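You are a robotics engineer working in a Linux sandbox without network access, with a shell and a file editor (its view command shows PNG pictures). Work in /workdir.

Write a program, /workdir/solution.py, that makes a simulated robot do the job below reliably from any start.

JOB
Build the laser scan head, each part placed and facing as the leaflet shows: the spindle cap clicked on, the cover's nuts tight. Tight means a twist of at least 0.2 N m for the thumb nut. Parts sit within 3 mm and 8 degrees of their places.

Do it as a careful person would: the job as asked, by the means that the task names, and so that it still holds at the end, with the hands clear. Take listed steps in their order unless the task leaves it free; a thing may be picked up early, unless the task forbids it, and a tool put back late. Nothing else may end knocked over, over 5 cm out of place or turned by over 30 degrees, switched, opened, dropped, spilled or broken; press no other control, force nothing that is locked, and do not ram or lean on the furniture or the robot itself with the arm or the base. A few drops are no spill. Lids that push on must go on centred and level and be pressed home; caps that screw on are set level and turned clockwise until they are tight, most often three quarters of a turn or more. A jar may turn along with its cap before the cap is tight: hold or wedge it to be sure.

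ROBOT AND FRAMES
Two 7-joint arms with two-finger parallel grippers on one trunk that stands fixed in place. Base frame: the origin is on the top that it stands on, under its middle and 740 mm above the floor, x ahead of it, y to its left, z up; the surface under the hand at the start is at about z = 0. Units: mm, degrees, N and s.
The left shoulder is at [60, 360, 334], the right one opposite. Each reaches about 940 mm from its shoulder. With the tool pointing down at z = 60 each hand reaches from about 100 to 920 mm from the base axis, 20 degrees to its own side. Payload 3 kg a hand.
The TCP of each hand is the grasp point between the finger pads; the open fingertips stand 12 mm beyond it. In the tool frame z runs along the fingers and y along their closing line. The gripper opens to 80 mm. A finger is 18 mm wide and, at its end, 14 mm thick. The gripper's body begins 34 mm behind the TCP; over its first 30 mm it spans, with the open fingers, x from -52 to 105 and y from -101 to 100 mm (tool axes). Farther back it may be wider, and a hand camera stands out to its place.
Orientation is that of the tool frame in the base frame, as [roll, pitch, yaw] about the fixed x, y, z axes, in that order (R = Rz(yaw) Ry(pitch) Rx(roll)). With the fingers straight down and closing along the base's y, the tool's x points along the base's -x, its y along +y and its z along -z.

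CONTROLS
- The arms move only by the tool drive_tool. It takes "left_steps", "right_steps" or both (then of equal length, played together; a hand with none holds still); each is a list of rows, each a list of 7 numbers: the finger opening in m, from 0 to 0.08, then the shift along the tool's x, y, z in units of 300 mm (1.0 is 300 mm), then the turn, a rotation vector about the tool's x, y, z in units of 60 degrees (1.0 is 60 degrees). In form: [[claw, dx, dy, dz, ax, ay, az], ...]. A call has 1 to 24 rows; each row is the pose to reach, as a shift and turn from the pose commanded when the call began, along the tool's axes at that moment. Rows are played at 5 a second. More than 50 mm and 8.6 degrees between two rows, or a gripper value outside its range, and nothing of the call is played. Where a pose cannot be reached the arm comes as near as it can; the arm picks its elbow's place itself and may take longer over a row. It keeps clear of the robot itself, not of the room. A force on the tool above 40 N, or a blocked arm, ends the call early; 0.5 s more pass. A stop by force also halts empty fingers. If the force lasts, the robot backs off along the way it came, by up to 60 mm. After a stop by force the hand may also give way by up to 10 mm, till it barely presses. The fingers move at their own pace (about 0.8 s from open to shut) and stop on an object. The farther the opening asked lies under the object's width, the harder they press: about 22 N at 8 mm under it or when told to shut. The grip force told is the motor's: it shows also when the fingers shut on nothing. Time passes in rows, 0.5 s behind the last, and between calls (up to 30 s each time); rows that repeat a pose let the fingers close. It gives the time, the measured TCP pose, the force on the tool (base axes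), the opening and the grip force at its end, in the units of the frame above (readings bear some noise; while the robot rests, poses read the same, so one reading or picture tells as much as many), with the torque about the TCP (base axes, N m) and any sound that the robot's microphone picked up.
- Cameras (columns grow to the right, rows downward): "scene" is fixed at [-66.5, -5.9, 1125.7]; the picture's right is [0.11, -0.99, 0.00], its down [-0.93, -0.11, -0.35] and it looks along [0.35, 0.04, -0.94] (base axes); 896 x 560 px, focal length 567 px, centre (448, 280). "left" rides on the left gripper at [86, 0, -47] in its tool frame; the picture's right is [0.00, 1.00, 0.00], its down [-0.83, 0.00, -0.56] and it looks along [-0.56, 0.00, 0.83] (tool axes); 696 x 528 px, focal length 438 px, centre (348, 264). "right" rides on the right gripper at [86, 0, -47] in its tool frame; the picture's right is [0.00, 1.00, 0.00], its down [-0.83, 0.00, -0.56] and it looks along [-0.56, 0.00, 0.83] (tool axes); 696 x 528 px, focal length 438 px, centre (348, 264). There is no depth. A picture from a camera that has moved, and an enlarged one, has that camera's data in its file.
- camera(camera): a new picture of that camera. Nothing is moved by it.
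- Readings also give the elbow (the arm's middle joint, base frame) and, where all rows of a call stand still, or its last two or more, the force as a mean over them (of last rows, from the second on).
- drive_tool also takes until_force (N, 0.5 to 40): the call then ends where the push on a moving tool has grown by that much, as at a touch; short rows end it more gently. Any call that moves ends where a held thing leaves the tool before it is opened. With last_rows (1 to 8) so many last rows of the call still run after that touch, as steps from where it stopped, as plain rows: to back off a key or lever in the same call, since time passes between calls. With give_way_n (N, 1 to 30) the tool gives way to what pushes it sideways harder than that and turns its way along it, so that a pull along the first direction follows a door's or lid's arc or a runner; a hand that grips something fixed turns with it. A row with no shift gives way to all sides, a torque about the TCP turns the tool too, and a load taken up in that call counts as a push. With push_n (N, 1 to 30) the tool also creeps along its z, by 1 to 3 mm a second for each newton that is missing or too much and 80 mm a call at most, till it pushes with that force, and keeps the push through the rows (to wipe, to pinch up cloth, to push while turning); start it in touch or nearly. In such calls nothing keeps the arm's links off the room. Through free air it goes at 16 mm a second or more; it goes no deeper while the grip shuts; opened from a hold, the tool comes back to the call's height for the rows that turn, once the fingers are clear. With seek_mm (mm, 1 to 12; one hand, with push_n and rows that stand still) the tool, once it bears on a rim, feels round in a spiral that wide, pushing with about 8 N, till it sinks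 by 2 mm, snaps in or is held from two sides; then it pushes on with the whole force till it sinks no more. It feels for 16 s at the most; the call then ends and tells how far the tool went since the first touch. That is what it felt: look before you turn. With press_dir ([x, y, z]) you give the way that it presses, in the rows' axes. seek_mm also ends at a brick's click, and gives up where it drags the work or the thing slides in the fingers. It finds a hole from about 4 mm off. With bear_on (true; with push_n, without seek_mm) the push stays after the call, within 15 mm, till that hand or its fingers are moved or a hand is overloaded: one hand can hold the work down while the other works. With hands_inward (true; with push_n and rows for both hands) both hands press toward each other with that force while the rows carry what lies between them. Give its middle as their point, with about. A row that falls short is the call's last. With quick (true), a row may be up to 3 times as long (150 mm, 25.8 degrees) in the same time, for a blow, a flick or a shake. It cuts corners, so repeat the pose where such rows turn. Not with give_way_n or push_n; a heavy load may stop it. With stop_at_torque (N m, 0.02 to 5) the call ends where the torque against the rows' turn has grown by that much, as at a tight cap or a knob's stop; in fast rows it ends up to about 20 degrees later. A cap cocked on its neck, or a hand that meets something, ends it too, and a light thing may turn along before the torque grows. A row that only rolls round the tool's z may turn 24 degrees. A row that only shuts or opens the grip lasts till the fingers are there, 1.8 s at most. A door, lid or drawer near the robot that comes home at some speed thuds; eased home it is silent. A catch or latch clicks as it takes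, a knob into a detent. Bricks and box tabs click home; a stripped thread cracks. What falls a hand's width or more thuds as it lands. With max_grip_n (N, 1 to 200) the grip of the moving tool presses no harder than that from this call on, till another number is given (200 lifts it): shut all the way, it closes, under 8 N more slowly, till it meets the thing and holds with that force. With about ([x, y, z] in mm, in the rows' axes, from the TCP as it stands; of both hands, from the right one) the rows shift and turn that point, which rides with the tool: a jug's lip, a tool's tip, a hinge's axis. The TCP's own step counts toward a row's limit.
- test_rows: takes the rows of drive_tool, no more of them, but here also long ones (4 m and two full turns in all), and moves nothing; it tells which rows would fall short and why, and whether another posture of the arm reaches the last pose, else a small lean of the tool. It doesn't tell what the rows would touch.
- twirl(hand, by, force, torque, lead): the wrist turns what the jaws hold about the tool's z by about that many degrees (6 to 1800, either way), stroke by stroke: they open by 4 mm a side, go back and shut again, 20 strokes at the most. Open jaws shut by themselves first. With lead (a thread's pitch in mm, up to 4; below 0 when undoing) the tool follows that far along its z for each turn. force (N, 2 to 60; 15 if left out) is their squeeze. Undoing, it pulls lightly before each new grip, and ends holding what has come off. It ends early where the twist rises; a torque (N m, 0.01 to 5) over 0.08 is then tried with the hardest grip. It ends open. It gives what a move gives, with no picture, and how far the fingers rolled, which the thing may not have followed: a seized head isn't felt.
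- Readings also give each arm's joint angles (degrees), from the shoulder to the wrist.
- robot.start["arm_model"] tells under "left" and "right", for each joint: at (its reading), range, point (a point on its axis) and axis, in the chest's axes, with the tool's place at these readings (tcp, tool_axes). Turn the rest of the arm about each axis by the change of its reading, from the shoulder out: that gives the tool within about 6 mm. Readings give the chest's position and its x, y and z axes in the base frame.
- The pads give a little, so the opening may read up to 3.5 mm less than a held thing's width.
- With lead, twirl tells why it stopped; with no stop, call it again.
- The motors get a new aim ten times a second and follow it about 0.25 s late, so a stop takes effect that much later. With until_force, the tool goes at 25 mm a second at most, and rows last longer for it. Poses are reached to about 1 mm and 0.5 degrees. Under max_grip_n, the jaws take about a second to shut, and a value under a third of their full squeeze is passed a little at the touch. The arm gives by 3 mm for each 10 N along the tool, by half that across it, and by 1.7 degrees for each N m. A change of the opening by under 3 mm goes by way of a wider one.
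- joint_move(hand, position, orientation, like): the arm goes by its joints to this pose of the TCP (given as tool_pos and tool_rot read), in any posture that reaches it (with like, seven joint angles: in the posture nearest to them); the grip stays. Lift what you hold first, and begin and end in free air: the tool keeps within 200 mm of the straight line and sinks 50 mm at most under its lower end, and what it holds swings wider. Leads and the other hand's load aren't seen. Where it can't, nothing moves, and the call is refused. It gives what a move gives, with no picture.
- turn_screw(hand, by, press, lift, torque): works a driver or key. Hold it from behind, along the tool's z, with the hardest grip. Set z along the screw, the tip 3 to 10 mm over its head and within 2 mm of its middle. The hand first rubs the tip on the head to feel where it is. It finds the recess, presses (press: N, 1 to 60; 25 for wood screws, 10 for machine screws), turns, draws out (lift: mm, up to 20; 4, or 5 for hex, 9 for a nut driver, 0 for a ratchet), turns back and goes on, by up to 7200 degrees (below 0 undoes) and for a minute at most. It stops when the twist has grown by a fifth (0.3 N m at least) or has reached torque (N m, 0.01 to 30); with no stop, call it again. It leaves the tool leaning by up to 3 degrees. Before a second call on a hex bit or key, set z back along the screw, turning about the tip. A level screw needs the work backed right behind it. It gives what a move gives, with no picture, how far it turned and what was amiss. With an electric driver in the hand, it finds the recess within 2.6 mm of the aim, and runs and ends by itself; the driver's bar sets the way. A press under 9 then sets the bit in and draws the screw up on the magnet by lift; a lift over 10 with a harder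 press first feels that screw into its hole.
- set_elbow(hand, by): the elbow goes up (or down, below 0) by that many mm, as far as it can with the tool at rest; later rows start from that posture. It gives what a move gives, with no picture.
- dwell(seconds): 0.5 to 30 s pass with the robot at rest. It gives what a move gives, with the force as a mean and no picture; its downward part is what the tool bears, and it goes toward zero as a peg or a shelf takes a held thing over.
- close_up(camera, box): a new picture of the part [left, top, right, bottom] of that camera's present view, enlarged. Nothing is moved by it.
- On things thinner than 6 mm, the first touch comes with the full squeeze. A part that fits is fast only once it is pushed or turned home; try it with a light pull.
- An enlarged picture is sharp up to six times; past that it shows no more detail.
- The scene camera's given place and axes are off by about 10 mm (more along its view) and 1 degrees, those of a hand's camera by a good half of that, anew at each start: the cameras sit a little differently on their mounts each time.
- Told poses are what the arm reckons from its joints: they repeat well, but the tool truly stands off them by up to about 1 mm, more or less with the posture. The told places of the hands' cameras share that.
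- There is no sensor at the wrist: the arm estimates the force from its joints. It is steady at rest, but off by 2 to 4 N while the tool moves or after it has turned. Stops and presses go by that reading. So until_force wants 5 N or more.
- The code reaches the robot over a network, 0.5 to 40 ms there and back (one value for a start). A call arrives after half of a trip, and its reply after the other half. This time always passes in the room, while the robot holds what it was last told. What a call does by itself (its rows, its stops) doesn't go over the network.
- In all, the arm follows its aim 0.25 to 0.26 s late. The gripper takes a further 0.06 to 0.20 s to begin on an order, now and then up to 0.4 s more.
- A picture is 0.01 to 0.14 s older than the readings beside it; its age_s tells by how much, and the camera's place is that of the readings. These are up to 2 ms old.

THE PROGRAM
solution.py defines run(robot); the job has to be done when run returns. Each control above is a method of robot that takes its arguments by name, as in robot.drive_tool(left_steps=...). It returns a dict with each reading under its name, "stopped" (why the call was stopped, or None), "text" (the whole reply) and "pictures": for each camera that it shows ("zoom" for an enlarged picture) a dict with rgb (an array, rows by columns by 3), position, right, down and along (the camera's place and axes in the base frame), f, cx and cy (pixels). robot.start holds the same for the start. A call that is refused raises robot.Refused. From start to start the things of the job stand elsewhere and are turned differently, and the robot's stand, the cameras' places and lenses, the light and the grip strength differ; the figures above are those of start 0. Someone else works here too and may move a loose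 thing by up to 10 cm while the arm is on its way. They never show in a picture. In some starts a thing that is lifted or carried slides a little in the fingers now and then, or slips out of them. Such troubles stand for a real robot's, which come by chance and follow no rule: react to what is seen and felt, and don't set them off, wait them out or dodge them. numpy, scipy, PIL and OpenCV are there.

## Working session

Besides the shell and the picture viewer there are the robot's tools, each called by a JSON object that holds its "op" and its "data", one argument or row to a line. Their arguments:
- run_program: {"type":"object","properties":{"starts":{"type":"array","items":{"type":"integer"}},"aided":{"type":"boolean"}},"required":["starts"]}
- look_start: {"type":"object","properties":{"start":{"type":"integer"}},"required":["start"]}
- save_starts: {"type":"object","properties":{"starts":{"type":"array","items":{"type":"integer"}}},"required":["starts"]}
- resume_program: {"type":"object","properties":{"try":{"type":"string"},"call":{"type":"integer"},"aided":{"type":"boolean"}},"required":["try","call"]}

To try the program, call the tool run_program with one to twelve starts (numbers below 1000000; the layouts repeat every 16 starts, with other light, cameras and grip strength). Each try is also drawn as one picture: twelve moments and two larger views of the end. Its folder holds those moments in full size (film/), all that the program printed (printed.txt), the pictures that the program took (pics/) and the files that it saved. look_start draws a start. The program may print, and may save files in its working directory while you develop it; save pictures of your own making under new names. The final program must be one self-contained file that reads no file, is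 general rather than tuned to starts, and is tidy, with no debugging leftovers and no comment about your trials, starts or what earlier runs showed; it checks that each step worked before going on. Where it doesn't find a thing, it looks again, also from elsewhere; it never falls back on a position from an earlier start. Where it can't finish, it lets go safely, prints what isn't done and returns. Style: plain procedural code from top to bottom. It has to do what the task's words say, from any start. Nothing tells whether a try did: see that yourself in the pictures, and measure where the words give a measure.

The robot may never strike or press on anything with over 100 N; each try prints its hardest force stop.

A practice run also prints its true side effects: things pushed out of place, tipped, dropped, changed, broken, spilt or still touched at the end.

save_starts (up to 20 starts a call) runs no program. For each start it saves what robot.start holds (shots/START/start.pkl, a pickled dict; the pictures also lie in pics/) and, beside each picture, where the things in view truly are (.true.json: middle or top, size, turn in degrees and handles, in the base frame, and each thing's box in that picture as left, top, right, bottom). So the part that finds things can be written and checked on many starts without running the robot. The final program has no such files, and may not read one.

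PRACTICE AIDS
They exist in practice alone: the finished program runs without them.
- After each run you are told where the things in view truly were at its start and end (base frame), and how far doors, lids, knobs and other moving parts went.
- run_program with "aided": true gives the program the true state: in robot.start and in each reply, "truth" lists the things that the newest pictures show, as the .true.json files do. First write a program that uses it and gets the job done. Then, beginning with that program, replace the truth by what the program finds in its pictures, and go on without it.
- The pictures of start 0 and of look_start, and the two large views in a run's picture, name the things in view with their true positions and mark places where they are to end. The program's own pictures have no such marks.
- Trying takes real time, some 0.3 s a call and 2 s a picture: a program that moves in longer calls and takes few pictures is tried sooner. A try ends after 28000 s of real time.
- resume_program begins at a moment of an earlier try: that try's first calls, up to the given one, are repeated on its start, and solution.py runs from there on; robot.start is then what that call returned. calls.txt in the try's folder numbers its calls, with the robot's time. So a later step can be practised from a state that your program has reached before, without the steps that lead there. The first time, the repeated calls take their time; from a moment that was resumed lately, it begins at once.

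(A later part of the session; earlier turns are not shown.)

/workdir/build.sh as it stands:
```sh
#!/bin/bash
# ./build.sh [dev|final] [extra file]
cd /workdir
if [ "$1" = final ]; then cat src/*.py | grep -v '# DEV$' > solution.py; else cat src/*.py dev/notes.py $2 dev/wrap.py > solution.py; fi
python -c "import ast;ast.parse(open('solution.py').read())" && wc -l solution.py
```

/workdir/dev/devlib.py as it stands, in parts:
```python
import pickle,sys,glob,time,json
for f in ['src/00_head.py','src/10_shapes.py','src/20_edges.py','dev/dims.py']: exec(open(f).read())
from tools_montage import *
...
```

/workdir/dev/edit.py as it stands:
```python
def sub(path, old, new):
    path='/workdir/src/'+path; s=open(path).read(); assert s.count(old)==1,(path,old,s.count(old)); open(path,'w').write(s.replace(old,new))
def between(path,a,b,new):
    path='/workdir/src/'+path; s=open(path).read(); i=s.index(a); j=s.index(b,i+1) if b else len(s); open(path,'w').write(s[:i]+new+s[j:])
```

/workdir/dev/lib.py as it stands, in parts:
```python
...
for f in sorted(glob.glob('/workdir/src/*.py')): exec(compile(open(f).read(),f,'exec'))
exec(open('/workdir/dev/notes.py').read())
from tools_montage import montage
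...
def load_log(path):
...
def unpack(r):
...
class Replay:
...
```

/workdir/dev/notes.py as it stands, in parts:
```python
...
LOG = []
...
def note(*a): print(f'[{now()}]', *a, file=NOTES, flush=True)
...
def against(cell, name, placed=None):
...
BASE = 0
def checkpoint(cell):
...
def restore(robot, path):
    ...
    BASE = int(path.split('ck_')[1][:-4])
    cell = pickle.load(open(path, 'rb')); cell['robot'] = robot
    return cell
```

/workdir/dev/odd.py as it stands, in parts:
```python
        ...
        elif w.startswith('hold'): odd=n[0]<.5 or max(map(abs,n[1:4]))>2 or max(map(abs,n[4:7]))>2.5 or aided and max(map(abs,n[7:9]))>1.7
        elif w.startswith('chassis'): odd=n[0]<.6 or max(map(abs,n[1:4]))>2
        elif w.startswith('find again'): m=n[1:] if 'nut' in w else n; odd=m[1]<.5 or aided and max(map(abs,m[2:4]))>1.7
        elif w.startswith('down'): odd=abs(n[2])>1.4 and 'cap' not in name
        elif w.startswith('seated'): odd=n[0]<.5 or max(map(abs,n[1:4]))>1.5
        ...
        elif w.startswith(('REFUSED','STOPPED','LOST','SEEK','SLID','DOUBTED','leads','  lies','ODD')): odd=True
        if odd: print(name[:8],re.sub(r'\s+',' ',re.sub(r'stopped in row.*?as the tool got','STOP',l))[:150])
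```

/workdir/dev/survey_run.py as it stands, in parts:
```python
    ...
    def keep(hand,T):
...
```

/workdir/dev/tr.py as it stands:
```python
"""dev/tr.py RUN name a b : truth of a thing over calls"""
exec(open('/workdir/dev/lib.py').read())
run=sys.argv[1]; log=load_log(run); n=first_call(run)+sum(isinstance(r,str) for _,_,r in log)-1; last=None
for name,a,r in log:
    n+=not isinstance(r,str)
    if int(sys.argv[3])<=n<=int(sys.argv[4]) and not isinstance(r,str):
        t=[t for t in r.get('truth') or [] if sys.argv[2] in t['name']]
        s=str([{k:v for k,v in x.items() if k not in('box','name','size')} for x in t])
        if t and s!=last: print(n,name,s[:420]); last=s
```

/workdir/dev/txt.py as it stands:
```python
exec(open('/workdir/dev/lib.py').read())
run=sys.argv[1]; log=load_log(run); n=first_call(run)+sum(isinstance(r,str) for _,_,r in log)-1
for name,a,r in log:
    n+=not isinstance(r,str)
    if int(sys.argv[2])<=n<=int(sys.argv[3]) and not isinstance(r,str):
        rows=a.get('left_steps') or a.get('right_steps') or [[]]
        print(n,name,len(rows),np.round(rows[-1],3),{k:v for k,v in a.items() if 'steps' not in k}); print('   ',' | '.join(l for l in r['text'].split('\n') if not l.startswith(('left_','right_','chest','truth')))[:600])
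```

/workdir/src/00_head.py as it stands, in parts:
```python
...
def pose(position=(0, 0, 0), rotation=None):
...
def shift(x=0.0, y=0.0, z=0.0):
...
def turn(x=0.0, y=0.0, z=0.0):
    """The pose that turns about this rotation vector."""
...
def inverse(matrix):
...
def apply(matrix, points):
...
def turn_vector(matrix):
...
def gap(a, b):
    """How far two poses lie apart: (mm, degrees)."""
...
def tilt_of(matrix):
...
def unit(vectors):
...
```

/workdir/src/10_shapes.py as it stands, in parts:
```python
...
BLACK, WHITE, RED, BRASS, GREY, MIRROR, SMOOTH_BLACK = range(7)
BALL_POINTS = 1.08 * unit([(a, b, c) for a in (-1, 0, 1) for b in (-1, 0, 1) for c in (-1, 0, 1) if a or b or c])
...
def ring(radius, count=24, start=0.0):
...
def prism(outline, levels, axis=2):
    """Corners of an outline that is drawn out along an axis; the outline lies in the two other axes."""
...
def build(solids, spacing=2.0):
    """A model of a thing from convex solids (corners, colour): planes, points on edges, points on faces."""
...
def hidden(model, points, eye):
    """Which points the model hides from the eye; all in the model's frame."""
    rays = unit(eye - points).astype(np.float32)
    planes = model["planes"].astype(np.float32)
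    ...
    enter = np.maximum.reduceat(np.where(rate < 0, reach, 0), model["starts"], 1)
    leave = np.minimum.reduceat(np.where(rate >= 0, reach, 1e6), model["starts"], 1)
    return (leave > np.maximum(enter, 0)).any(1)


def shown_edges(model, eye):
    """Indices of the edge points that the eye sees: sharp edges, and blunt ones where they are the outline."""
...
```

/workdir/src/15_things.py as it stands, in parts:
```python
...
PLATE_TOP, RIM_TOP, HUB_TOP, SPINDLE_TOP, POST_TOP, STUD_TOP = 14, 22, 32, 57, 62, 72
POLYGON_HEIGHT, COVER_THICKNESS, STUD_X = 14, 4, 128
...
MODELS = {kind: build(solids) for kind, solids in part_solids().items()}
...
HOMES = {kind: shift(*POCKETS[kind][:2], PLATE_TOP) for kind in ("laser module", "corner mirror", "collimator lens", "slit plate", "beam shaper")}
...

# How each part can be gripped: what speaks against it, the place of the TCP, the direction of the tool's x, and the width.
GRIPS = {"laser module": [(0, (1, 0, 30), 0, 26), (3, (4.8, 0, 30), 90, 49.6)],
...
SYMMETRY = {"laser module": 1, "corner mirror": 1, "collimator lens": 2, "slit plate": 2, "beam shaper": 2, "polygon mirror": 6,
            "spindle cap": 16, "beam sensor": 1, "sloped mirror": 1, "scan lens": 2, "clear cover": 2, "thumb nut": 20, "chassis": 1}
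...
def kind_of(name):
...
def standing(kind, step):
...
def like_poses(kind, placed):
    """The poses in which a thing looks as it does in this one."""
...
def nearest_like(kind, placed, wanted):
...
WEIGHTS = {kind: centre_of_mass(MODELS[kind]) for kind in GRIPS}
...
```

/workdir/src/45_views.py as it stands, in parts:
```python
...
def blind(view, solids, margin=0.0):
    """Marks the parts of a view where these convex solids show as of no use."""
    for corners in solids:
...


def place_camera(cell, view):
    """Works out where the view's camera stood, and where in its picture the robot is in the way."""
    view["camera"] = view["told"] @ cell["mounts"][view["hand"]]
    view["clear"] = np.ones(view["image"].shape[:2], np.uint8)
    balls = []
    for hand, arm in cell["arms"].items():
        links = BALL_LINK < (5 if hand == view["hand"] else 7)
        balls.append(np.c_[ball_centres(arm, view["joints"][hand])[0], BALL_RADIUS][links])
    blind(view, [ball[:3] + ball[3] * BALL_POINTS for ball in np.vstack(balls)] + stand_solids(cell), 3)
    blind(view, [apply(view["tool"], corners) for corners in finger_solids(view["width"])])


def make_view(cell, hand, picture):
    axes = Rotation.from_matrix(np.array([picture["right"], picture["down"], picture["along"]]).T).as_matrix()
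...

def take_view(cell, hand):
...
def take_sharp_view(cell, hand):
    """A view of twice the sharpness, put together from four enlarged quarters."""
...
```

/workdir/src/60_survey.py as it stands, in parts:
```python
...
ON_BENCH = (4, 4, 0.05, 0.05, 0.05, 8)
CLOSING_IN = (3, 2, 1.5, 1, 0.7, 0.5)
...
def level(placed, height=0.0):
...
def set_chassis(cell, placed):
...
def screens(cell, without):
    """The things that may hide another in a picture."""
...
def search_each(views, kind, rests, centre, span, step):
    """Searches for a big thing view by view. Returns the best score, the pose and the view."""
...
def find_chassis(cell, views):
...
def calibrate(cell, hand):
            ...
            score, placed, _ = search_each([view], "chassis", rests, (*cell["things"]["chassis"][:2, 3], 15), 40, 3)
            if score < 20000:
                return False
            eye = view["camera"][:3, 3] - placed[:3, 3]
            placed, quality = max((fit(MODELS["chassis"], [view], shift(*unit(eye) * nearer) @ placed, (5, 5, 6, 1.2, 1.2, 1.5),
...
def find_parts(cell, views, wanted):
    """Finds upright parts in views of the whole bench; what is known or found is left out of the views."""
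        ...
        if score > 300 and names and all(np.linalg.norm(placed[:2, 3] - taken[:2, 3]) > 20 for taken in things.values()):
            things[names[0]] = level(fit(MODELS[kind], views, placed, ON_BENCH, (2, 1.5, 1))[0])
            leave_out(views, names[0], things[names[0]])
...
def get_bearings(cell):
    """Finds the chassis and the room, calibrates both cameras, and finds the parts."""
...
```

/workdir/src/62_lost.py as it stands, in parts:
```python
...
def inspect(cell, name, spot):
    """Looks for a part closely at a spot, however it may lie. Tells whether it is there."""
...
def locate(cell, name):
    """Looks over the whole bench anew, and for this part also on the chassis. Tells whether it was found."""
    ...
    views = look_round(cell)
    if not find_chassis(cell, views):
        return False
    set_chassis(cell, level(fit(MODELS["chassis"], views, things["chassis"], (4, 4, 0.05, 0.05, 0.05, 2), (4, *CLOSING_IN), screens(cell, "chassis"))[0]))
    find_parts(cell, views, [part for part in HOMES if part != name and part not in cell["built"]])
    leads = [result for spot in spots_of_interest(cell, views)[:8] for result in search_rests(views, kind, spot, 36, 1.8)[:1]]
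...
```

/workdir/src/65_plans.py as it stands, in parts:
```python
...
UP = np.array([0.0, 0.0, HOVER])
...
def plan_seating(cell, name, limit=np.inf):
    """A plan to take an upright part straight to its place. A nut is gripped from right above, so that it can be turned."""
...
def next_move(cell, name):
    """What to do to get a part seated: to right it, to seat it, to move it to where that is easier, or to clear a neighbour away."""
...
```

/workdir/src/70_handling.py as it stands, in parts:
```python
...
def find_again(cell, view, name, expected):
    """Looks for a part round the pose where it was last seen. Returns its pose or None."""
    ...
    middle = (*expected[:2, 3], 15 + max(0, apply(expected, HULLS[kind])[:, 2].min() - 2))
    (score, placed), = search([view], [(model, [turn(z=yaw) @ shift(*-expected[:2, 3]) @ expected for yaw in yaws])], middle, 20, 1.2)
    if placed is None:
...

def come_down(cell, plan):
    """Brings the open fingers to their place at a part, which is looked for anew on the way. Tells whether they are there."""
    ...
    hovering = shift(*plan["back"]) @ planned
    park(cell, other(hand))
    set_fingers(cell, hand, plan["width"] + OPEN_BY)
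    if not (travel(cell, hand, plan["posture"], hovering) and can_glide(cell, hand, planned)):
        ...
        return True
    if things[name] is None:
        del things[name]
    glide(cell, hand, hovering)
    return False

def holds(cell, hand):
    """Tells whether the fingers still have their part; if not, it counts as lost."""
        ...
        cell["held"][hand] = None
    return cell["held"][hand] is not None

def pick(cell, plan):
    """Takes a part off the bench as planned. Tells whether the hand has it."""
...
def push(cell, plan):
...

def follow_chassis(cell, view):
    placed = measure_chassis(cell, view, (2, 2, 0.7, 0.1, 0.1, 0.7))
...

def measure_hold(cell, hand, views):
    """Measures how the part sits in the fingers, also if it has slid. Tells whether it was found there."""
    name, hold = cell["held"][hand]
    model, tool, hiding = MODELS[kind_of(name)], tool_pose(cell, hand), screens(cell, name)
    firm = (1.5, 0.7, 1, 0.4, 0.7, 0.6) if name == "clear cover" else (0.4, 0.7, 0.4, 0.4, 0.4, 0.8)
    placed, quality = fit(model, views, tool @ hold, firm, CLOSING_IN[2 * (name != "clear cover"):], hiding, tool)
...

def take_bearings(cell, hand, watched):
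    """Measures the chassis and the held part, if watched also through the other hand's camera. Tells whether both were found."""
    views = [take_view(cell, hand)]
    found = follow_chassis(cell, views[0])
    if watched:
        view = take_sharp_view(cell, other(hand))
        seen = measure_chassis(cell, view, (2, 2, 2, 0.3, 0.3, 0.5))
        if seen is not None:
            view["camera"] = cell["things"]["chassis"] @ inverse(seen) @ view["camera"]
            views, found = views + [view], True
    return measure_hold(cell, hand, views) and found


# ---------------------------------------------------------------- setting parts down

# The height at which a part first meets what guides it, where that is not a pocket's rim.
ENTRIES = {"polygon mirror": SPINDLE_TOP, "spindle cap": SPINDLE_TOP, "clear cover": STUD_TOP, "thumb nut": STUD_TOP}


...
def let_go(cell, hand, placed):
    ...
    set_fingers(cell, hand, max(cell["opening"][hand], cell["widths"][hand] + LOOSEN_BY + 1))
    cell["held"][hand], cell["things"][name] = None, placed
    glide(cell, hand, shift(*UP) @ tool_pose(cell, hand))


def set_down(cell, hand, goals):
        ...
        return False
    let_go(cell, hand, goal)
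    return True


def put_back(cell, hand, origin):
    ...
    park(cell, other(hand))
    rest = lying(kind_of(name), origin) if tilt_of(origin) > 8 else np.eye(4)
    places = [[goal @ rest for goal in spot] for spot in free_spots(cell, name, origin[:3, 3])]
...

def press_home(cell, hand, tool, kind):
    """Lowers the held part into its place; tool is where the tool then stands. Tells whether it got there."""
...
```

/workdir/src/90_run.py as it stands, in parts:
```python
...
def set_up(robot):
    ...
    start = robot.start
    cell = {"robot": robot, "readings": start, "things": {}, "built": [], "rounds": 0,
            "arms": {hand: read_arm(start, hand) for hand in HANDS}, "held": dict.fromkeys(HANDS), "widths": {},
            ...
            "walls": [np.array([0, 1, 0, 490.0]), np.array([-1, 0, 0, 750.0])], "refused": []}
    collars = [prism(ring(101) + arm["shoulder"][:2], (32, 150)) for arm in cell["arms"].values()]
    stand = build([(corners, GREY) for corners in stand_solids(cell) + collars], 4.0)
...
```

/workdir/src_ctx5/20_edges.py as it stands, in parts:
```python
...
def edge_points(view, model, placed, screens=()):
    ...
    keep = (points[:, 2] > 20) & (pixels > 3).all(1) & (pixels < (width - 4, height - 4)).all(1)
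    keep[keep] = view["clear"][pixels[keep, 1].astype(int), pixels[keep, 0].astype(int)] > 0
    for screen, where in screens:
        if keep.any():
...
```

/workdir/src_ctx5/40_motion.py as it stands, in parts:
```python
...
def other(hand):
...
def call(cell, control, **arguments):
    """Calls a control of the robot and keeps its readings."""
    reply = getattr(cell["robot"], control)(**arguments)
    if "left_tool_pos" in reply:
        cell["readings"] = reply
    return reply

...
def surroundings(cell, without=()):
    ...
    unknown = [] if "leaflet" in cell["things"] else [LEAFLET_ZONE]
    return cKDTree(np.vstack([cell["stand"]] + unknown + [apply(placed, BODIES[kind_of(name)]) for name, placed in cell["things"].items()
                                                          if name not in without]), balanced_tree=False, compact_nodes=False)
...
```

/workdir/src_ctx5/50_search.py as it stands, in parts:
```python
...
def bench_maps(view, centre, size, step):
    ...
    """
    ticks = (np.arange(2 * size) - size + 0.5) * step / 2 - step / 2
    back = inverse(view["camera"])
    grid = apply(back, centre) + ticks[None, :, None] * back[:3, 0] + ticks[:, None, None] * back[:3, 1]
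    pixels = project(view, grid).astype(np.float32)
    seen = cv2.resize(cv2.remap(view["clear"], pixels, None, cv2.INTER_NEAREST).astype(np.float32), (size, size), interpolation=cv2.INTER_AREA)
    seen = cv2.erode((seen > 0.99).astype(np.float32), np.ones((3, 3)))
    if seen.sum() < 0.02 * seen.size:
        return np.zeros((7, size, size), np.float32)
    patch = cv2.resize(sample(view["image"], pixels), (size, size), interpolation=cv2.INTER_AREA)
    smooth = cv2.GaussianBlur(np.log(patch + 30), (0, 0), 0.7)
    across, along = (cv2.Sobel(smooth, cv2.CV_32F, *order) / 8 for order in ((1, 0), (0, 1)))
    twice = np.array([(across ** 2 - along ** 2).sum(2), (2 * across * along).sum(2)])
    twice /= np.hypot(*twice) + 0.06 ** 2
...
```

```bash
cd /workdir && cp -r src src_ctx6
python - <<'E'
import sys; sys.path.insert(0,'dev')
from edit import *
# ---- occlusion in 3D
sub('10_shapes.py','rays = unit(eye - points).astype(np.float32)','rays = (eye - points).astype(np.float32)')
sub('10_shapes.py','np.where(rate >= 0, reach, 1e6), model["starts"], 1)\n    return (leave > np.maximum(enter, 0)).any(1)',
 'np.where(rate >= 0, reach, 1), model["starts"], 1)\n    return (np.minimum(leave, 1) > np.maximum(enter, 0)).any(1)')
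sub('10_shapes.py','''def shown_edges(model, eye):''','''def behind_balls(balls, points, eye):
    """Which points are hidden from the eye by balls (x, y, z, radius)."""
    rays = points - eye
    shares = np.clip((balls[:, :3] - eye) @ rays.T / (rays ** 2).sum(1), 0, 1)
    return (np.linalg.norm(eye + shares[..., None] * rays - balls[:, None, :3], axis=2) < balls[:, 3:]).any(0)


def shown_edges(model, eye):''')
sub('20_edges.py','''    keep[keep] = view["clear"][pixels[keep, 1].astype(int), pixels[keep, 0].astype(int)] > 0
    for screen, where in screens:''','''    keep[keep] = ~behind_balls(view["balls"], apply(view["camera"], points[keep]), view["camera"][:3, 3])
    for screen, where in [*view["screens"], *screens]:''')
between('45_views.py','def place_camera','def make_view','''def place_camera(cell, view):
    """Works out where the view's camera stood, and which parts of the robot may be in its way."""
    view["camera"] = view["told"] @ cell["mounts"][view["hand"]]
    view["balls"] = np.vstack([np.c_[ball_centres(arm, view["joints"][hand])[0], BALL_RADIUS][BALL_LINK < (5 if hand == view["hand"] else 7)]
                               for hand, arm in cell["arms"].items()])
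    view["screens"] = [(cell["stand"], np.eye(4))] + [(FINGER_MODEL, view["tool"] @ turn(z=side) @ shift(y=view["width"] / 2)) for side in (0, 180)]
    view["clear"] = np.ones(view["image"].shape[:2], np.uint8)
    blind(view, [ball[:3] + ball[3] * BALL_POINTS for ball in view["balls"]], 3)
    blind(view, [apply(placed, corners) for model, placed in view["screens"] for corners in model["solids"]], 2)


''')
sub('45_views.py','"""Marks the parts of a view where these convex solids show as of no use."""','"""Marks the parts of a view where these convex solids show as of no use for a search."""')
sub('40_motion.py','np.vstack([cell["stand"]] + unknown','np.vstack([cell["keep off"]] + unknown')
between('90_run.py','    collars = ','    return cell','''    cell["stand"] = build([(corners, GREY) for corners in stand_solids(cell)], 4.0)
    collars = build([(prism(ring(101) + arm["shoulder"][:2], (32, 150)), GREY) for arm in cell["arms"].values()], 4.0)
    cell["keep off"] = np.vstack([model[points] for model in (cell["stand"], collars) for points in ("points", "skin")])
''')
sub('90_run.py','"built": [], "rounds": 0,','"built": [], "loose": set(FASTENERS), "rounds": 0,')
# ---- bench maps by homography
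between('50_search.py','    ticks = (np.arange(2 * size)','    seen = cv2.erode','''    back = inverse(view["camera"])
    first = apply(back, centre - (size * step / 2 + step / 4) * np.array([1, 1, 0]))
    to_picture = np.vstack([np.c_[view["f"] * np.eye(2), view["centre"]], (0, 0, 1)]) @ np.c_[back[:3, :2] * step / 2, first]

    def flattened(image):
        fine = cv2.warpPerspective(image, to_picture, (2 * size, 2 * size), flags=cv2.INTER_LINEAR | cv2.WARP_INVERSE_MAP)
        return cv2.resize(fine.astype(np.float32), (size, size), interpolation=cv2.INTER_AREA)

    depth = first[2] + step * (np.arange(size) * back[2, 0] + np.arange(size)[:, None] * back[2, 1])
    seen = flattened(view["clear"]) * (depth > 20)
''')
sub('50_search.py','patch = cv2.resize(sample(view["image"], pixels), (size, size), interpolation=cv2.INTER_AREA)','patch = flattened(view["image"])')
# ---- calibration: a view that doesn't show the chassis well is passed over
sub('60_survey.py','''            if score < 20000:
                return False
''','''            if score < 10000:
                continue
''')
sub('60_survey.py','''placed, ON_BENCH, (2, 1.5, 1))[0])''','''placed, ON_BENCH, (2, 1.5, 1), screens(cell, names[0]))[0])''')
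between('62_lost.py','    if not find_chassis(cell, views):','    find_parts(cell','''    starts = things["chassis"], search_each(views, "chassis", standing("chassis", 6), (*things["chassis"][:2, 3], 15), 150, 4)[1]
    fits = [fit(MODELS["chassis"], views, start, (4, 4, 0.05, 0.05, 0.05, 2), (5, 4, *CLOSING_IN), screens(cell, "chassis")) for start in starts if start is not None]
    note("chassis anew", [(round(q, 2), gap(p, things["chassis"])) for p, q in fits])  # DEV
    set_chassis(cell, level(fits[-1][0] if fits[-1][1] > fits[0][1] + 0.1 else fits[0][0]))
''')
# ---- sounds
sub('40_motion.py','''    """Calls a control of the robot and keeps its readings."""
    reply = getattr(cell["robot"], control)(**arguments)
    if "left_tool_pos" in reply:
        cell["readings"] = reply
''','''    """Calls a control of the robot, keeps its readings, and listens for the spindle cap's catch."""
    reply = getattr(cell["robot"], control)(**arguments)
    if "left_tool_pos" in reply:
        cell["readings"] = reply
    sounds = str(reply.get("heard"))
    if sounds.rfind("snap") > sounds.rfind("pop"):
        cell["loose"].discard("spindle cap")
    elif "pop" in sounds:
        cell["loose"].add("spindle cap")
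''')
sub('15_things.py','''# How each part can be gripped''','''# The parts that must be made fast, and how far above its place each sits until then.
FASTENERS = {"spindle cap": 2, "thumb nut 1": 6, "thumb nut 2": 6}

# How each part can be gripped''')
# ---- finding again
between('70_handling.py','    (score, placed), = search([view]','def come_down','''    (score, found), = search([view], [(model, [turn(z=yaw) @ shift(*-expected[:2, 3]) @ expected for yaw in yaws])], middle, 20, 1.2)
    placed, quality = fit(model, [view], expected, (2.5, 2.5, 0.7, 0.05, 0.05, 4), CLOSING_IN, screens(cell, name), pose(expected[:3, 3]))
    if score > 0:
        moved, better = fit(model, [view], found, (4, 4, 0.7, 0.05, 0.05, 8), CLOSING_IN, screens(cell, name), pose(found[:3, 3]))
        if better > quality + 0.08:
            note("MOVED", round(quality, 2), round(better, 2), gap(placed, moved))  # DEV
            placed, quality = moved, better
    note("find again", name, round(max(score, -9999)), round(quality, 2), against(cell, name, placed))  # DEV
    if upright and kind in ("spindle cap", "thumb nut"):
        placed = pose(placed[:3, 3], expected[:3, :3])
    return nearest_like(kind, placed, expected) if quality > 0.5 else None


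''')
sub('70_handling.py','''    if things[name] is None:
        del things[name]
    glide''','''    if things[name] is None:
        del things[name]
        cell["refused"].append((hand, planned))
    glide''')
between('70_handling.py','def take_bearings','# ---------------------------------------------------------------- setting parts down','''def take_bearings(cell, hand, watched):
    """Views by the hand, and if watched also by the other one, in which the chassis has been found and measured."""
    views = []
    view = take_view(cell, hand)
    placed = measure_chassis(cell, view, (2, 2, 0.7, 0.1, 0.1, 0.7))
    if placed is not None:
        set_chassis(cell, placed)
        views.append(view)
    if watched:
        view = take_sharp_view(cell, other(hand))
        placed = measure_chassis(cell, view, (2, 2, 2, 0.3, 0.3, 0.5))
        if placed is not None:
            view["camera"] = cell["things"]["chassis"] @ inverse(placed) @ view["camera"]
            views.append(view)
    return views


''')
between('70_handling.py','def follow_chassis','def measure_hold','')
sub('70_handling.py','''    name, hold = cell["held"][hand]
    scene, opening = surroundings(cell), grip_width''','''    name, hold = cell["held"][hand]
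    park(cell, other(hand))
    scene, opening = surroundings(cell), grip_width''')
sub('70_handling.py','''    park(cell, other(hand))
    rest = lying''','''    rest = lying''')
between('70_handling.py','def press_home',None,'''def press_home(cell, hand, tool, slack):
    """Lowers the held part into its place, to within slack mm of where the tool stands at this pose. Tells whether it got there."""
    height = np.inf
    for _ in range(4):
        reply = glide(cell, hand, shift(z=-1.5) @ tool, 2, until_force=10)
        before, height = height, tool_pose(cell, hand)[2, 3] - tool[2, 3]
        note("down", reply["stopped"] is not None, tool_pose(cell, hand)[:3, 3] - tool[:3, 3], reply[hand + "_wrist_force"], reply.get("heard"))  # DEV
        if height < slack or height > before - 0.3 or not holds(cell, hand):
            break
    if height >= slack and holds(cell, hand):
        call(cell, "drive_tool", **{hand + "_steps": [[0] * 7] * 2}, push_n=10, seek_mm=4, press_dir=(-tool[2, :3]).tolist())
        note("SEEK", cell["readings"]["stopped"], tool_pose(cell, hand)[:3, 3] - tool[:3, 3])  # DEV
    return tool_pose(cell, hand)[2, 3] - tool[2, 3] < slack and holds(cell, hand)


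# ---------------------------------------------------------------- making parts fast

def click_on(cell, hand, tool):
    """Presses the cap down its spindle with the shut fingertips; tool is the pose that grips it when it is down."""
    above = shift(z=FASTENERS["spindle cap"] + 3 - (FINGER[:, ::2] @ tool[2, :3:2]).min()) @ tool
    glide(cell, hand, shift(z=8) @ above)
    set_fingers(cell, hand, 0)
    for force in (25, 30, 30):
        if "spindle cap" in cell["loose"]:
            glide(cell, hand, above, 3, until_force=10)
            reply = call(cell, "drive_tool", **{hand + "_steps": [[0] * 7] * 4}, push_n=force, press_dir=(-tool[2, :3]).tolist())
            note("click", force, reply["stopped"], tool_pose(cell, hand)[:3, 3] - above[:3, 3], reply[hand + "_wrist_force"], reply.get("heard"))  # DEV
            glide(cell, hand, shift(z=8) @ above)


def roll_room(cell, hand, tool):
    """How far the hand, which is near this pose, can roll from it about its axis: degrees back and forth."""
    scene, ends = surroundings(cell, ["chassis", *HOMES]), []
    wrist = joints_now(cell, hand)[6] + turn_vector(inverse(tool) @ tool_pose(cell, hand))[2]
    low, high = cell["arms"][hand]["range"][6] + (12, -12)
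    for step in (-5, 5):
        angle = 0
        while low < wrist - angle - step < high and abs(angle) < 140 and hand_clearance(cell, scene, tool @ turn(z=angle + step), 40) > 5:
            angle += step
        ends.append(angle)
    return max(ends[0], min(ends[1], 70) - 140), min(ends[1], max(ends[0], -70) + 140)


def stroke(cell, hand, opening, angle, stride, **options):
    """Sets the fingers and then rolls the tool about its axis, by stride degrees a row."""
    cell["opening"][hand] = opening
    rolls = np.linspace(0, angle, min(24, int(abs(angle) / stride) + 2)).tolist()
    return call(cell, "drive_tool", **{hand + "_steps": [[opening / 1000, 0, 0, 0, 0, 0, roll / 60] for roll in rolls]}, **options)


def thread_on(cell, hand, tool):
    """Sets the held nut on its stud and gives it a first turn, so that it catches. Tells whether the hand still has it."""
    glide(cell, hand, shift(z=2) @ tool, 1.5, until_force=6)
    note("on stud", roll_room(cell, hand, tool), tool_pose(cell, hand)[:3, 3] - tool[:3, 3])  # DEV
    stroke(cell, hand, 0, roll_room(cell, hand, tool)[1], 10)
    return holds(cell, hand)


def tighten(cell, hand, name, tool, free):
    """Turns a nut down its stud, stroke by stroke; tool is the pose that grips it when it is down.

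    The nut runs free for at least so many degrees. It is tight when its twist has ended three strokes running.
    """
    def roll():
        return turn_vector(inverse(tool) @ tool_pose(cell, hand))[2]

    back, forth = roll_room(cell, hand, tool)
    rolled, stops = 0, 0
    while rolled < 3000 and stops < 3:
        stroke(cell, hand, 38, back - roll(), 22)
        start = roll()
        if abs(start - back) > 5:
            back = start + 3
        if gap(tool_pose(cell, hand), tool)[0] > 1:
            glide(cell, hand, tool @ turn(z=back))
        options = {"stride": 22} if rolled + forth - back < free else {"stride": 7, "stop_at_torque": 0.35}
        reply = stroke(cell, hand, 0, forth - back, **options)
        rolled += max(roll() - back, 20)
        stops = stops + 1 if "torque" in str(reply["stopped"]) else 0
        if reply["stopped"] or rolled > free: note("stroke", round(rolled), round(back), round(roll() - back), "STOP" if stops else reply["stopped"], tool_pose(cell, hand)[:3, 3] - tool[:3, 3], grip_width(cell, hand), reply.get("heard"))  # DEV
        if grip_width(cell, hand) < 20:
            break
    if stops == 3:
        cell["loose"].discard(name)
    set_fingers(cell, hand, 38)


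def fasten(cell, hand, name, tool, free=0):
    """Makes a part fast that stands between the open fingers, if it is one that needs this."""
    if name == "spindle cap":
        click_on(cell, hand, tool)
    elif name in FASTENERS:
        tighten(cell, hand, name, tool, free)


# ---------------------------------------------------------------- installing parts

def is_home(cell, name, placed):
    """Whether a part at this pose is in its place, or just above it if it has yet to be made fast."""
    home = cell["things"]["chassis"] @ HOMES[name]
    home = shift(z=np.clip(placed[2, 3] - home[2, 3], 0, FASTENERS[name] if name in cell["loose"] else 0)) @ home
    distance, angle = gap(placed, nearest_like(kind_of(name), home, placed))
    return distance < 2.8 and (tilt_of(placed) if SYMMETRY[kind_of(name)] > 2 else angle) < 5


def withdraw(cell, hand, name, watched=False):
    """Lifts the hand from a part that it has left in its place, and checks that part by eye."""
    things = cell["things"]
    glide(cell, hand, shift(*UP) @ tool_pose(cell, hand))
    home = inverse(things["chassis"]) @ things[name]
    views = take_bearings(cell, hand, watched)
    things[name] = things["chassis"] @ home
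    placed, quality = fit(MODELS[kind_of(name)], views, things[name], (1.5, 1.5, 1, 1, 1, 2), CLOSING_IN, screens(cell, name))
    note("seated", round(quality, 2), (inverse(things[name]) @ placed)[:3, 3], turn_vector(inverse(things[name]) @ placed), against(cell, name))  # DEV
    if quality < 0.4 or not is_home(cell, name, placed):
        inspect(cell, name, apply(things[name], (0, 0, 15)))


def seat(cell, hand):
    """Carries the held part to its place on the chassis, sets it in and makes it fast. If that fails, the hand keeps it."""
    name, things = cell["held"][hand][0], cell["things"]
    kind = kind_of(name)
    goal = carry(cell, hand, like_poses(kind, things["chassis"] @ HOMES[name]))
    if goal is None:
        return
    home = inverse(things["chassis"]) @ goal
    entry = ENTRIES.get(kind, RIM_TOP) - home[2, 3]

    def tool_at(height):
        return shift(z=height) @ things["chassis"] @ home @ inverse(cell["held"][hand][1])

    def lower_to(height):
        if not (holds(cell, hand) and measure_hold(cell, hand, take_bearings(cell, hand, watched))):
            return False
        if kind == "thumb nut" and (tilt_of(cell["held"][hand][1]) < 175 or np.linalg.norm(cell["held"][hand][1][:2, 3]) > 2.5):
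            return False
        return not glide(cell, hand, tool_at(height), until_force=15)["stopped"] and holds(cell, hand)

    watched = False
    if kind == "clear cover":
        glide(cell, hand, tool_at(45), until_force=15)
        watched = bring_watcher(cell, other(hand), apply(goal, [(x, 0, 25) for x in (-STUD_X, STUD_X)]))
    for _ in range(3):
        if not (lower_to(entry + 10) and lower_to(entry + 3)):
            return
        tool = tool_at(0)
        if thread_on(cell, hand, tool) if kind == "thumb nut" else press_home(cell, hand, tool, 1.6 + FASTENERS.get(name, 0)):
            let_go(cell, hand, things["chassis"] @ home)
            fasten(cell, hand, name, tool, 1650)
            return withdraw(cell, hand, name, watched)
        glide(cell, hand, shift(z=entry + 25) @ tool_pose(cell, hand))


def move(cell, plan):
    """Picks a part up and seats it or sets it down as planned; if that fails, it is put back."""
    name, hand, things = plan["name"], plan["hand"], cell["things"]
    origin = things[name]
    if not pick(cell, plan):
        return
    if plan["deed"] == "seat":
        seat(cell, hand)
    elif set_down(cell, hand, [plan["goal"]]) and plan["deed"] == "turn":
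        inspect(cell, name, (*apply(plan["goal"], WEIGHTS[kind_of(name)])[:2], 15))
    if holds(cell, hand):
        put_back(cell, hand, origin)
        things.pop(name, None)


def refasten(cell, plan):
    """Comes back to a part that is in its place but not yet fast."""
    name, hand, things = plan["name"], plan["hand"], cell["things"]
    if come_down(cell, plan):
        down = shift(z=(things["chassis"] @ HOMES[name])[2, 3] - things[name][2, 3])
        things[name] = down @ things[name]
        fasten(cell, hand, name, things[name] @ plan["grip"])
        withdraw(cell, hand, name)


def install(cell, name):
    """Gets one part into its place, whatever happens to it on the way. Tells whether it is there."""
    things = cell["things"]
    for _ in range(14):
        if any(cell["held"].values()) or name not in things and not any(locate(cell, name) for _ in range(3)):
            return False
        in_place = is_home(cell, name, things[name])
        if in_place and name not in cell["loose"]:
            return True
        checkpoint(cell)  # DEV
        plan = plan_seating(cell, name) if in_place else next_move(cell, name)
        note("PLAN", name, plan and (plan["name"], plan["hand"], "fasten" if in_place else plan["deed"], float(round(plan["cost"], 1)), round(float(plan["width"]), 1), round(tilt_of(plan["grip"])), plan["posture"].round().tolist()))  # DEV
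        if plan is None:
            cell["refused"].clear()
            del things[name]
        elif in_place:
            refasten(cell, plan)
        elif plan["deed"] == "push":
            push(cell, plan)
        else:
            move(cell, plan)
    return False

''')
sub('70_handling.py','''    cell["held"][hand], cell["things"][name] = None, placed
    glide(cell, hand, shift(*UP) @ tool_pose(cell, hand))
''','''    cell["held"][hand], cell["things"][name] = None, placed
''')
sub('70_handling.py','''    let_go(cell, hand, goal)
    return True''','''    let_go(cell, hand, goal)
    glide(cell, hand, shift(*UP) @ tool_pose(cell, hand))
    return True''')
E
grep -n "stand\"\]\|finger_solids" src/*.py
```

```text
src/40_motion.py:41:def finger_solids(opening):
src/40_motion.py:106:    gripper = np.vstack([HAND_MODEL["corners"], thinned(HAND_MODEL["points"], 90), *finger_solids(cell["opening"][hand])])
src/45_views.py:26:    view["screens"] = [(cell["stand"], np.eye(4))] + [(FINGER_MODEL, view["tool"] @ turn(z=side) @ shift(y=view["width"] / 2)) for side in (0, 180)]
src/90_run.py:13:    cell["stand"] = build([(corners, GREY) for corners in stand_solids(cell)], 4.0)
src/90_run.py:15:    cell["keep off"] = np.vstack([model[points] for model in (cell["stand"], collars) for points in ("points", "skin")])
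```

```bash
cd /workdir && python - <<'E'
import sys; sys.path.insert(0,'dev')
from edit import *
between('70_handling.py','def is_home','def withdraw','''def is_home(cell, name, placed, slack=0):
    """Whether a part at this pose is in its place, or up to slack mm above it."""
    home = cell["things"]["chassis"] @ HOMES[name]
    home = shift(z=np.clip(placed[2, 3] - home[2, 3], 0, slack)) @ home
    distance, angle = gap(placed, nearest_like(kind_of(name), home, placed))
    return distance < 2.8 and (tilt_of(placed) if SYMMETRY[kind_of(name)] > 2 else angle) < 5


''')
sub('70_handling.py','''        in_place = is_home(cell, name, things[name])
        if in_place and name not in cell["loose"]:
            return True
''','''        if is_home(cell, name, things[name]) and name not in cell["loose"]:
            return True
        in_place = is_home(cell, name, things[name], FASTENERS.get(name, 0))
''')
sub('40_motion.py','''def finger_solids(opening):
    return [(FINGER + (0, opening / 2, 0)) * (1, side, 1) for side in (-1, 1)]


''','')
sub('40_motion.py','''    gripper = np.vstack([HAND_MODEL["corners"], thinned(HAND_MODEL["points"], 90), *finger_solids(cell["opening"][hand])])''',
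'''    finger = FINGER + (0, cell["opening"][hand] / 2, 0)
    gripper = np.vstack([HAND_MODEL["corners"], thinned(HAND_MODEL["points"], 90), finger, finger * (1, -1, 1)])''')
E
python - <<'E'
s=open('/workdir/dev/notes.py').read()
s=s.replace("cell = pickle.load(open(path, 'rb')); cell['robot'] = robot\n","""cell = pickle.load(open(path, 'rb')); cell['robot'] = robot
    if 'keep off' not in cell:
        cell['keep off'] = cell['stand']; cell['stand'] = build([(c, GREY) for c in stand_solids(cell)], 4.0); cell['loose'] = set(FASTENERS) - set(cell['built'])
""")
open('/workdir/dev/notes.py','w').write(s)
E
cat > dev/t_again.py <<'E'
"""find_again on the logged pictures"""
exec(open('/workdir/dev/lib.py').read())
import re,resource
for s in sys.argv[2:]:
    run=f'{sys.argv[1]}_start{s}'; full=[l for l in load_log(run) if not isinstance(l[2],str)]
    plan=None; res=[]
    for l in open(f'/workdir/runs/{run}/notes.txt'):
        m=re.match(r"\[(\d+)\] PLAN .*?\('(.*?)', '(\w+)'",l)
        if m: cell=restore(None,f'/workdir/runs/{run}/ck_{m[1]}.pkl'); name,hand=m[2],m[3]
        m=re.match(r"\[(\d+)\] find again",l)
        if m:
            k=int(m[1]); LOG[:]=full[:k+1]; BASE=0
            cell['readings']=next(r for n,a,r in full[k::-1] if 'left_tool_pos' in r)
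            v=make_view(cell,hand,unpack(full[k][2])['pictures'][hand]); out=[]
            note=lambda *a: out.append(a)
            P=find_again(cell,v,name,cell['things'][name]); q=out[-1][3]
            off=np.array([float(x) for x in re.findall(r'-?\d+\.?\d*',out[-1][4])][:4])
            res.append((q,np.linalg.norm(off[:2])))
            if q<.62 or len(out)>1 or np.linalg.norm(off[:2])>2.2: print(s,k,*[' '.join(map(str,o)) for o in out])
            if P is not None: cell['things'][name]=P
    print(s,len(res),np.median(res,0))
E
time python dev/t_again.py 027 49 50 51 56 63 2>&1 | cut -c1-200
```

```text
49 254 find again beam sensor 336 0.9 off truth [ 0.52 -2.29  0.39] yaw -1.5 tilt 0.0/0
49 34 [0.85 0.5 ]
50 394 find again thumb nut 2 126 0.59 off truth [ 1.05 -0.6   0.62] yaw -1.0 tilt 0.0/0
50 32 [0.87 1.05]
51 312 find again clear cover 1132 0.6 off truth [ 0.91 -1.27 -0.39] yaw -0.6 tilt 0.1/0
51 32 [0.86 0.63]
56 207 find again spindle cap 223 0.07 off truth [ -7.92 -27.18   0.38] yaw 5.0 tilt 0.0/1
56 215 find again spindle cap -497 0.0 off truth [-21.08 -60.78   0.71] yaw -8.5 tilt 0.0/0
56 33 [0.84 0.79]
63 523 find again thumb nut 1 -740 0.0 off truth [-0.76  0.59  0.88] yaw -7.8 tilt 0.0/0
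63 38 [0.89 1.28]
real	0m24.298s
user	0m24.147s
sys	0m0.476s
```

```bash
cd /workdir && cat > dev/t_survey.py <<'E'
"""replays the survey of a logged run"""
exec(open('/workdir/dev/lib.py').read())
import resource
log=load_log(sys.argv[1])[:110]; robot=Replay(log); cell=set_up(robot); LOG[:]=log[:70]
t=time.time()
try:
    raise_hands(cell); print(get_bearings(cell))
except SystemExit as e: print(e)
print(time.time()-t, resource.getrusage(0).ru_maxrss/1e3,'MB')
E
python dev/t_survey.py 027_start55 | cut -c1-150; python dev/t_survey.py 027_start59 | cut -c1-150; python dev/v.py 027_start59 40,42
```

```text
[69] sighting left 54206 0.83
[69] sighting left 52143 0.84
[69] sighting left 43316 0.81
[69] sighting left 46298 0.82
[69] sighting left 27469 0.77
[69] mount left [-0.77 -2.05 -2.68 -0.68 -0.51  0.   -1.45  6.11 -0.01 -0.01  0.02 -0.11] worst 0.38
[69] sighting right 54325 0.81
[69] sighting right 47116 0.83
[69] sighting right 43213 0.8
[69] sighting right 28190 0.78
[69] sighting right 37389 0.79
[69] mount right [ 2.43  2.82 -5.23  0.04 -0.72 -0.08  0.14 -0.09  0.03 -0.02  0.    0.1 ] worst 0.34
[69] laser module 2276 off truth [ 237.15  213.72 -104.  ] yaw 110.5 tilt 0.0/0
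[69] sloped mirror 2193 off truth [-0.28 -0.3   0.  ] yaw -0.6 tilt 0.0/0
[69] scan lens 1984 off truth [-1.24 -0.19  0.  ] yaw -0.2 tilt 0.0/0
[69] polygon mirror 1603 off truth [-0.12 -0.39  0.  ] yaw 0.3 tilt 0.0/0
[69] beam shaper 1565 off truth [-0.98 -0.34  0.  ] yaw 0.4 tilt 0.0/0
[69] corner mirror 1315 off truth [-1.33 -1.14  0.  ] yaw -0.5 tilt 0.0/0
[69] collimator lens 1204 off truth [-0.94  0.12  0.  ] yaw -1.3 tilt 0.0/0
[69] thumb nut 1 1138 off truth [1.   0.25 0.  ] yaw -7.5 tilt 0.0/0
[69] slit plate 1051 off truth [-0.23 -0.82  0.  ] yaw -1.4 tilt 0.0/0
[69] spindle cap 1005 off truth [-0.08 -1.16  0.  ] yaw 10.7 tilt 0.0/0
[69] thumb nut 2 952 off truth [ 0.32 -1.11  0.  ] yaw -5.9 tilt 0.0/0
[69] beam sensor 943 off truth [-0.5  -0.93  0.  ] yaw -2.1 tilt 0.0/0
True
35.26651167869568 469.768 MB
[69] sighting left 41711 0.83
[69] sighting left 42122 0.84
[69] sighting left 24522 0.82
[69] sighting left 12494 0.83
replay diverged at call 44: camera vs logged joint_move
14.056477069854736 337.052 MB
```

```bash
cd /workdir && cat > /tmp/d.py <<'E'
exec(open('/workdir/dev/lib.py').read())
run='027_start56'; full=[l for l in load_log(run) if not isinstance(l[2],str)]
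cell=restore(None,f'/workdir/runs/{run}/ck_198.pkl'); name,hand='spindle cap','right'
for k in (205,207):
    LOG[:]=full[:k+1]; cell['readings']=next(r for n,a,r in full[k::-1] if 'left_tool_pos' in r)
    v=make_view(cell,hand,unpack(full[k][2])['pictures'][hand])
    _f=globals().setdefault('_f',fit)
    def fit(*a,**kw):
        r=_f(*a,**kw); print('   fit',a[2][:3,3],r[0][:3,3],r[1]); return r
    P=find_again(cell,v,name,cell['things'][name])
    if P is not None: cell['things'][name]=P
E
python /tmp/d.py; python dev/v.py 027_start56 205,207
```

```text
   fit [360. 380.   0.] [360.29 380.06   0.4 ] 0.9074074029922485
   fit [361.2 381.2   0. ] [360.31 380.05   0.43] 0.9074074029922485
[403] find again spindle cap 855 0.91 off truth [0.29 0.06 0.4 ] yaw -10.1 tilt 0.0/0
   fit [360.29 380.06   0.4 ] [361.08 380.82   0.38] 0.0667710155248642
   fit [368.69 398.06   0.4 ] [366.72 401.26   0.51] 0.12036086618900299
[405] find again spindle cap 223 0.07 off truth [ -7.92 -27.18   0.38] yaw 5.0 tilt 0.0/1
```

View /workdir/v.png

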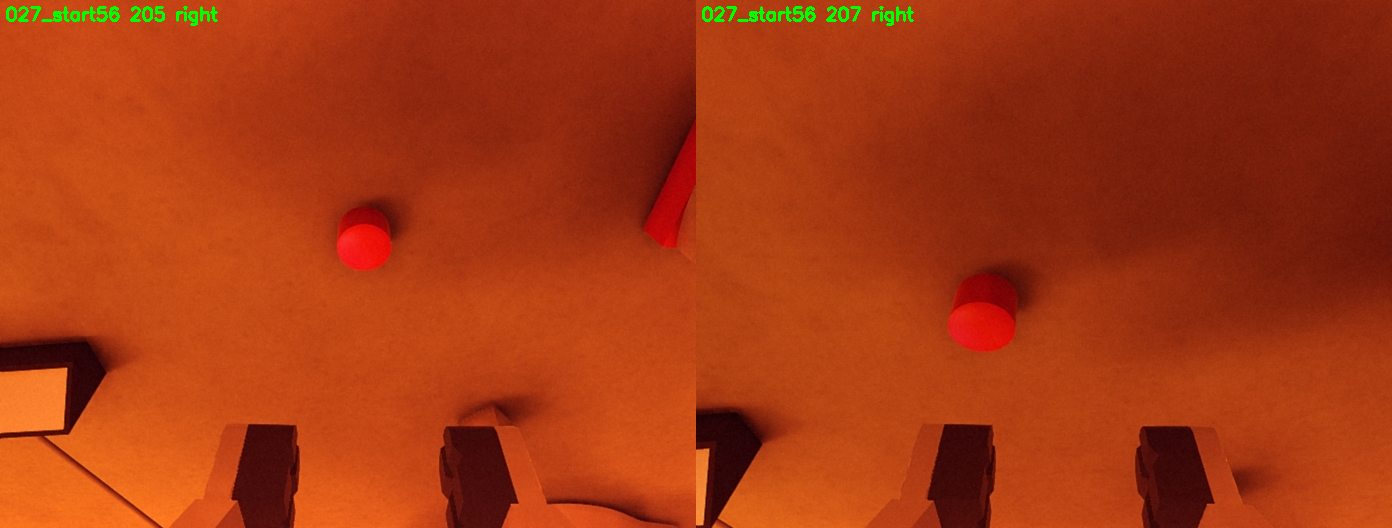

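```bash
cd /workdir && python - <<'E'
s=open('/workdir/dev/odd.py').read()
s=s.replace("""        elif w.startswith('down'): odd=abs(n[2])>1.4 and 'cap' not in name""","""        elif w.startswith('down'): odd=abs(n[2])>(3.2 if 'cap' in name else 1.4) and not 4.5<n[2]<7
        elif w.startswith('click'): odd='-v' in sys.argv or 'snap' not in w
        elif w.startswith('stroke'): strokes.append(w.split()[1:5])
        elif w.startswith('chassis anew'): odd=True""")
s=s.replace("""        elif w.startswith('chassis'): odd""","""        elif w.startswith('chassis') and 'anew' not in w: odd""")
s=s.replace("'ODD')","'MOVED')").replace("name=''","name=''; strokes=[]")
s=s.replace("""        if odd: print""","""        if w.startswith('seated') and strokes: print('  strokes',strokes[0][1],[(s[0],s[2],s[3][0]) for s in strokes[-4:]]); strokes=[]
        if w.startswith('  lies'): odd=not last.startswith('  lies')
        if w.startswith('PLAN') and "'stand'" in w: odd=False
        last=w
        if odd: print""")
open('/workdir/dev/odd.py','w').write(s)
E
./build.sh dev; python -m pyflakes solution.py 2>/dev/null | head
```

```text
1963 solution.py
```

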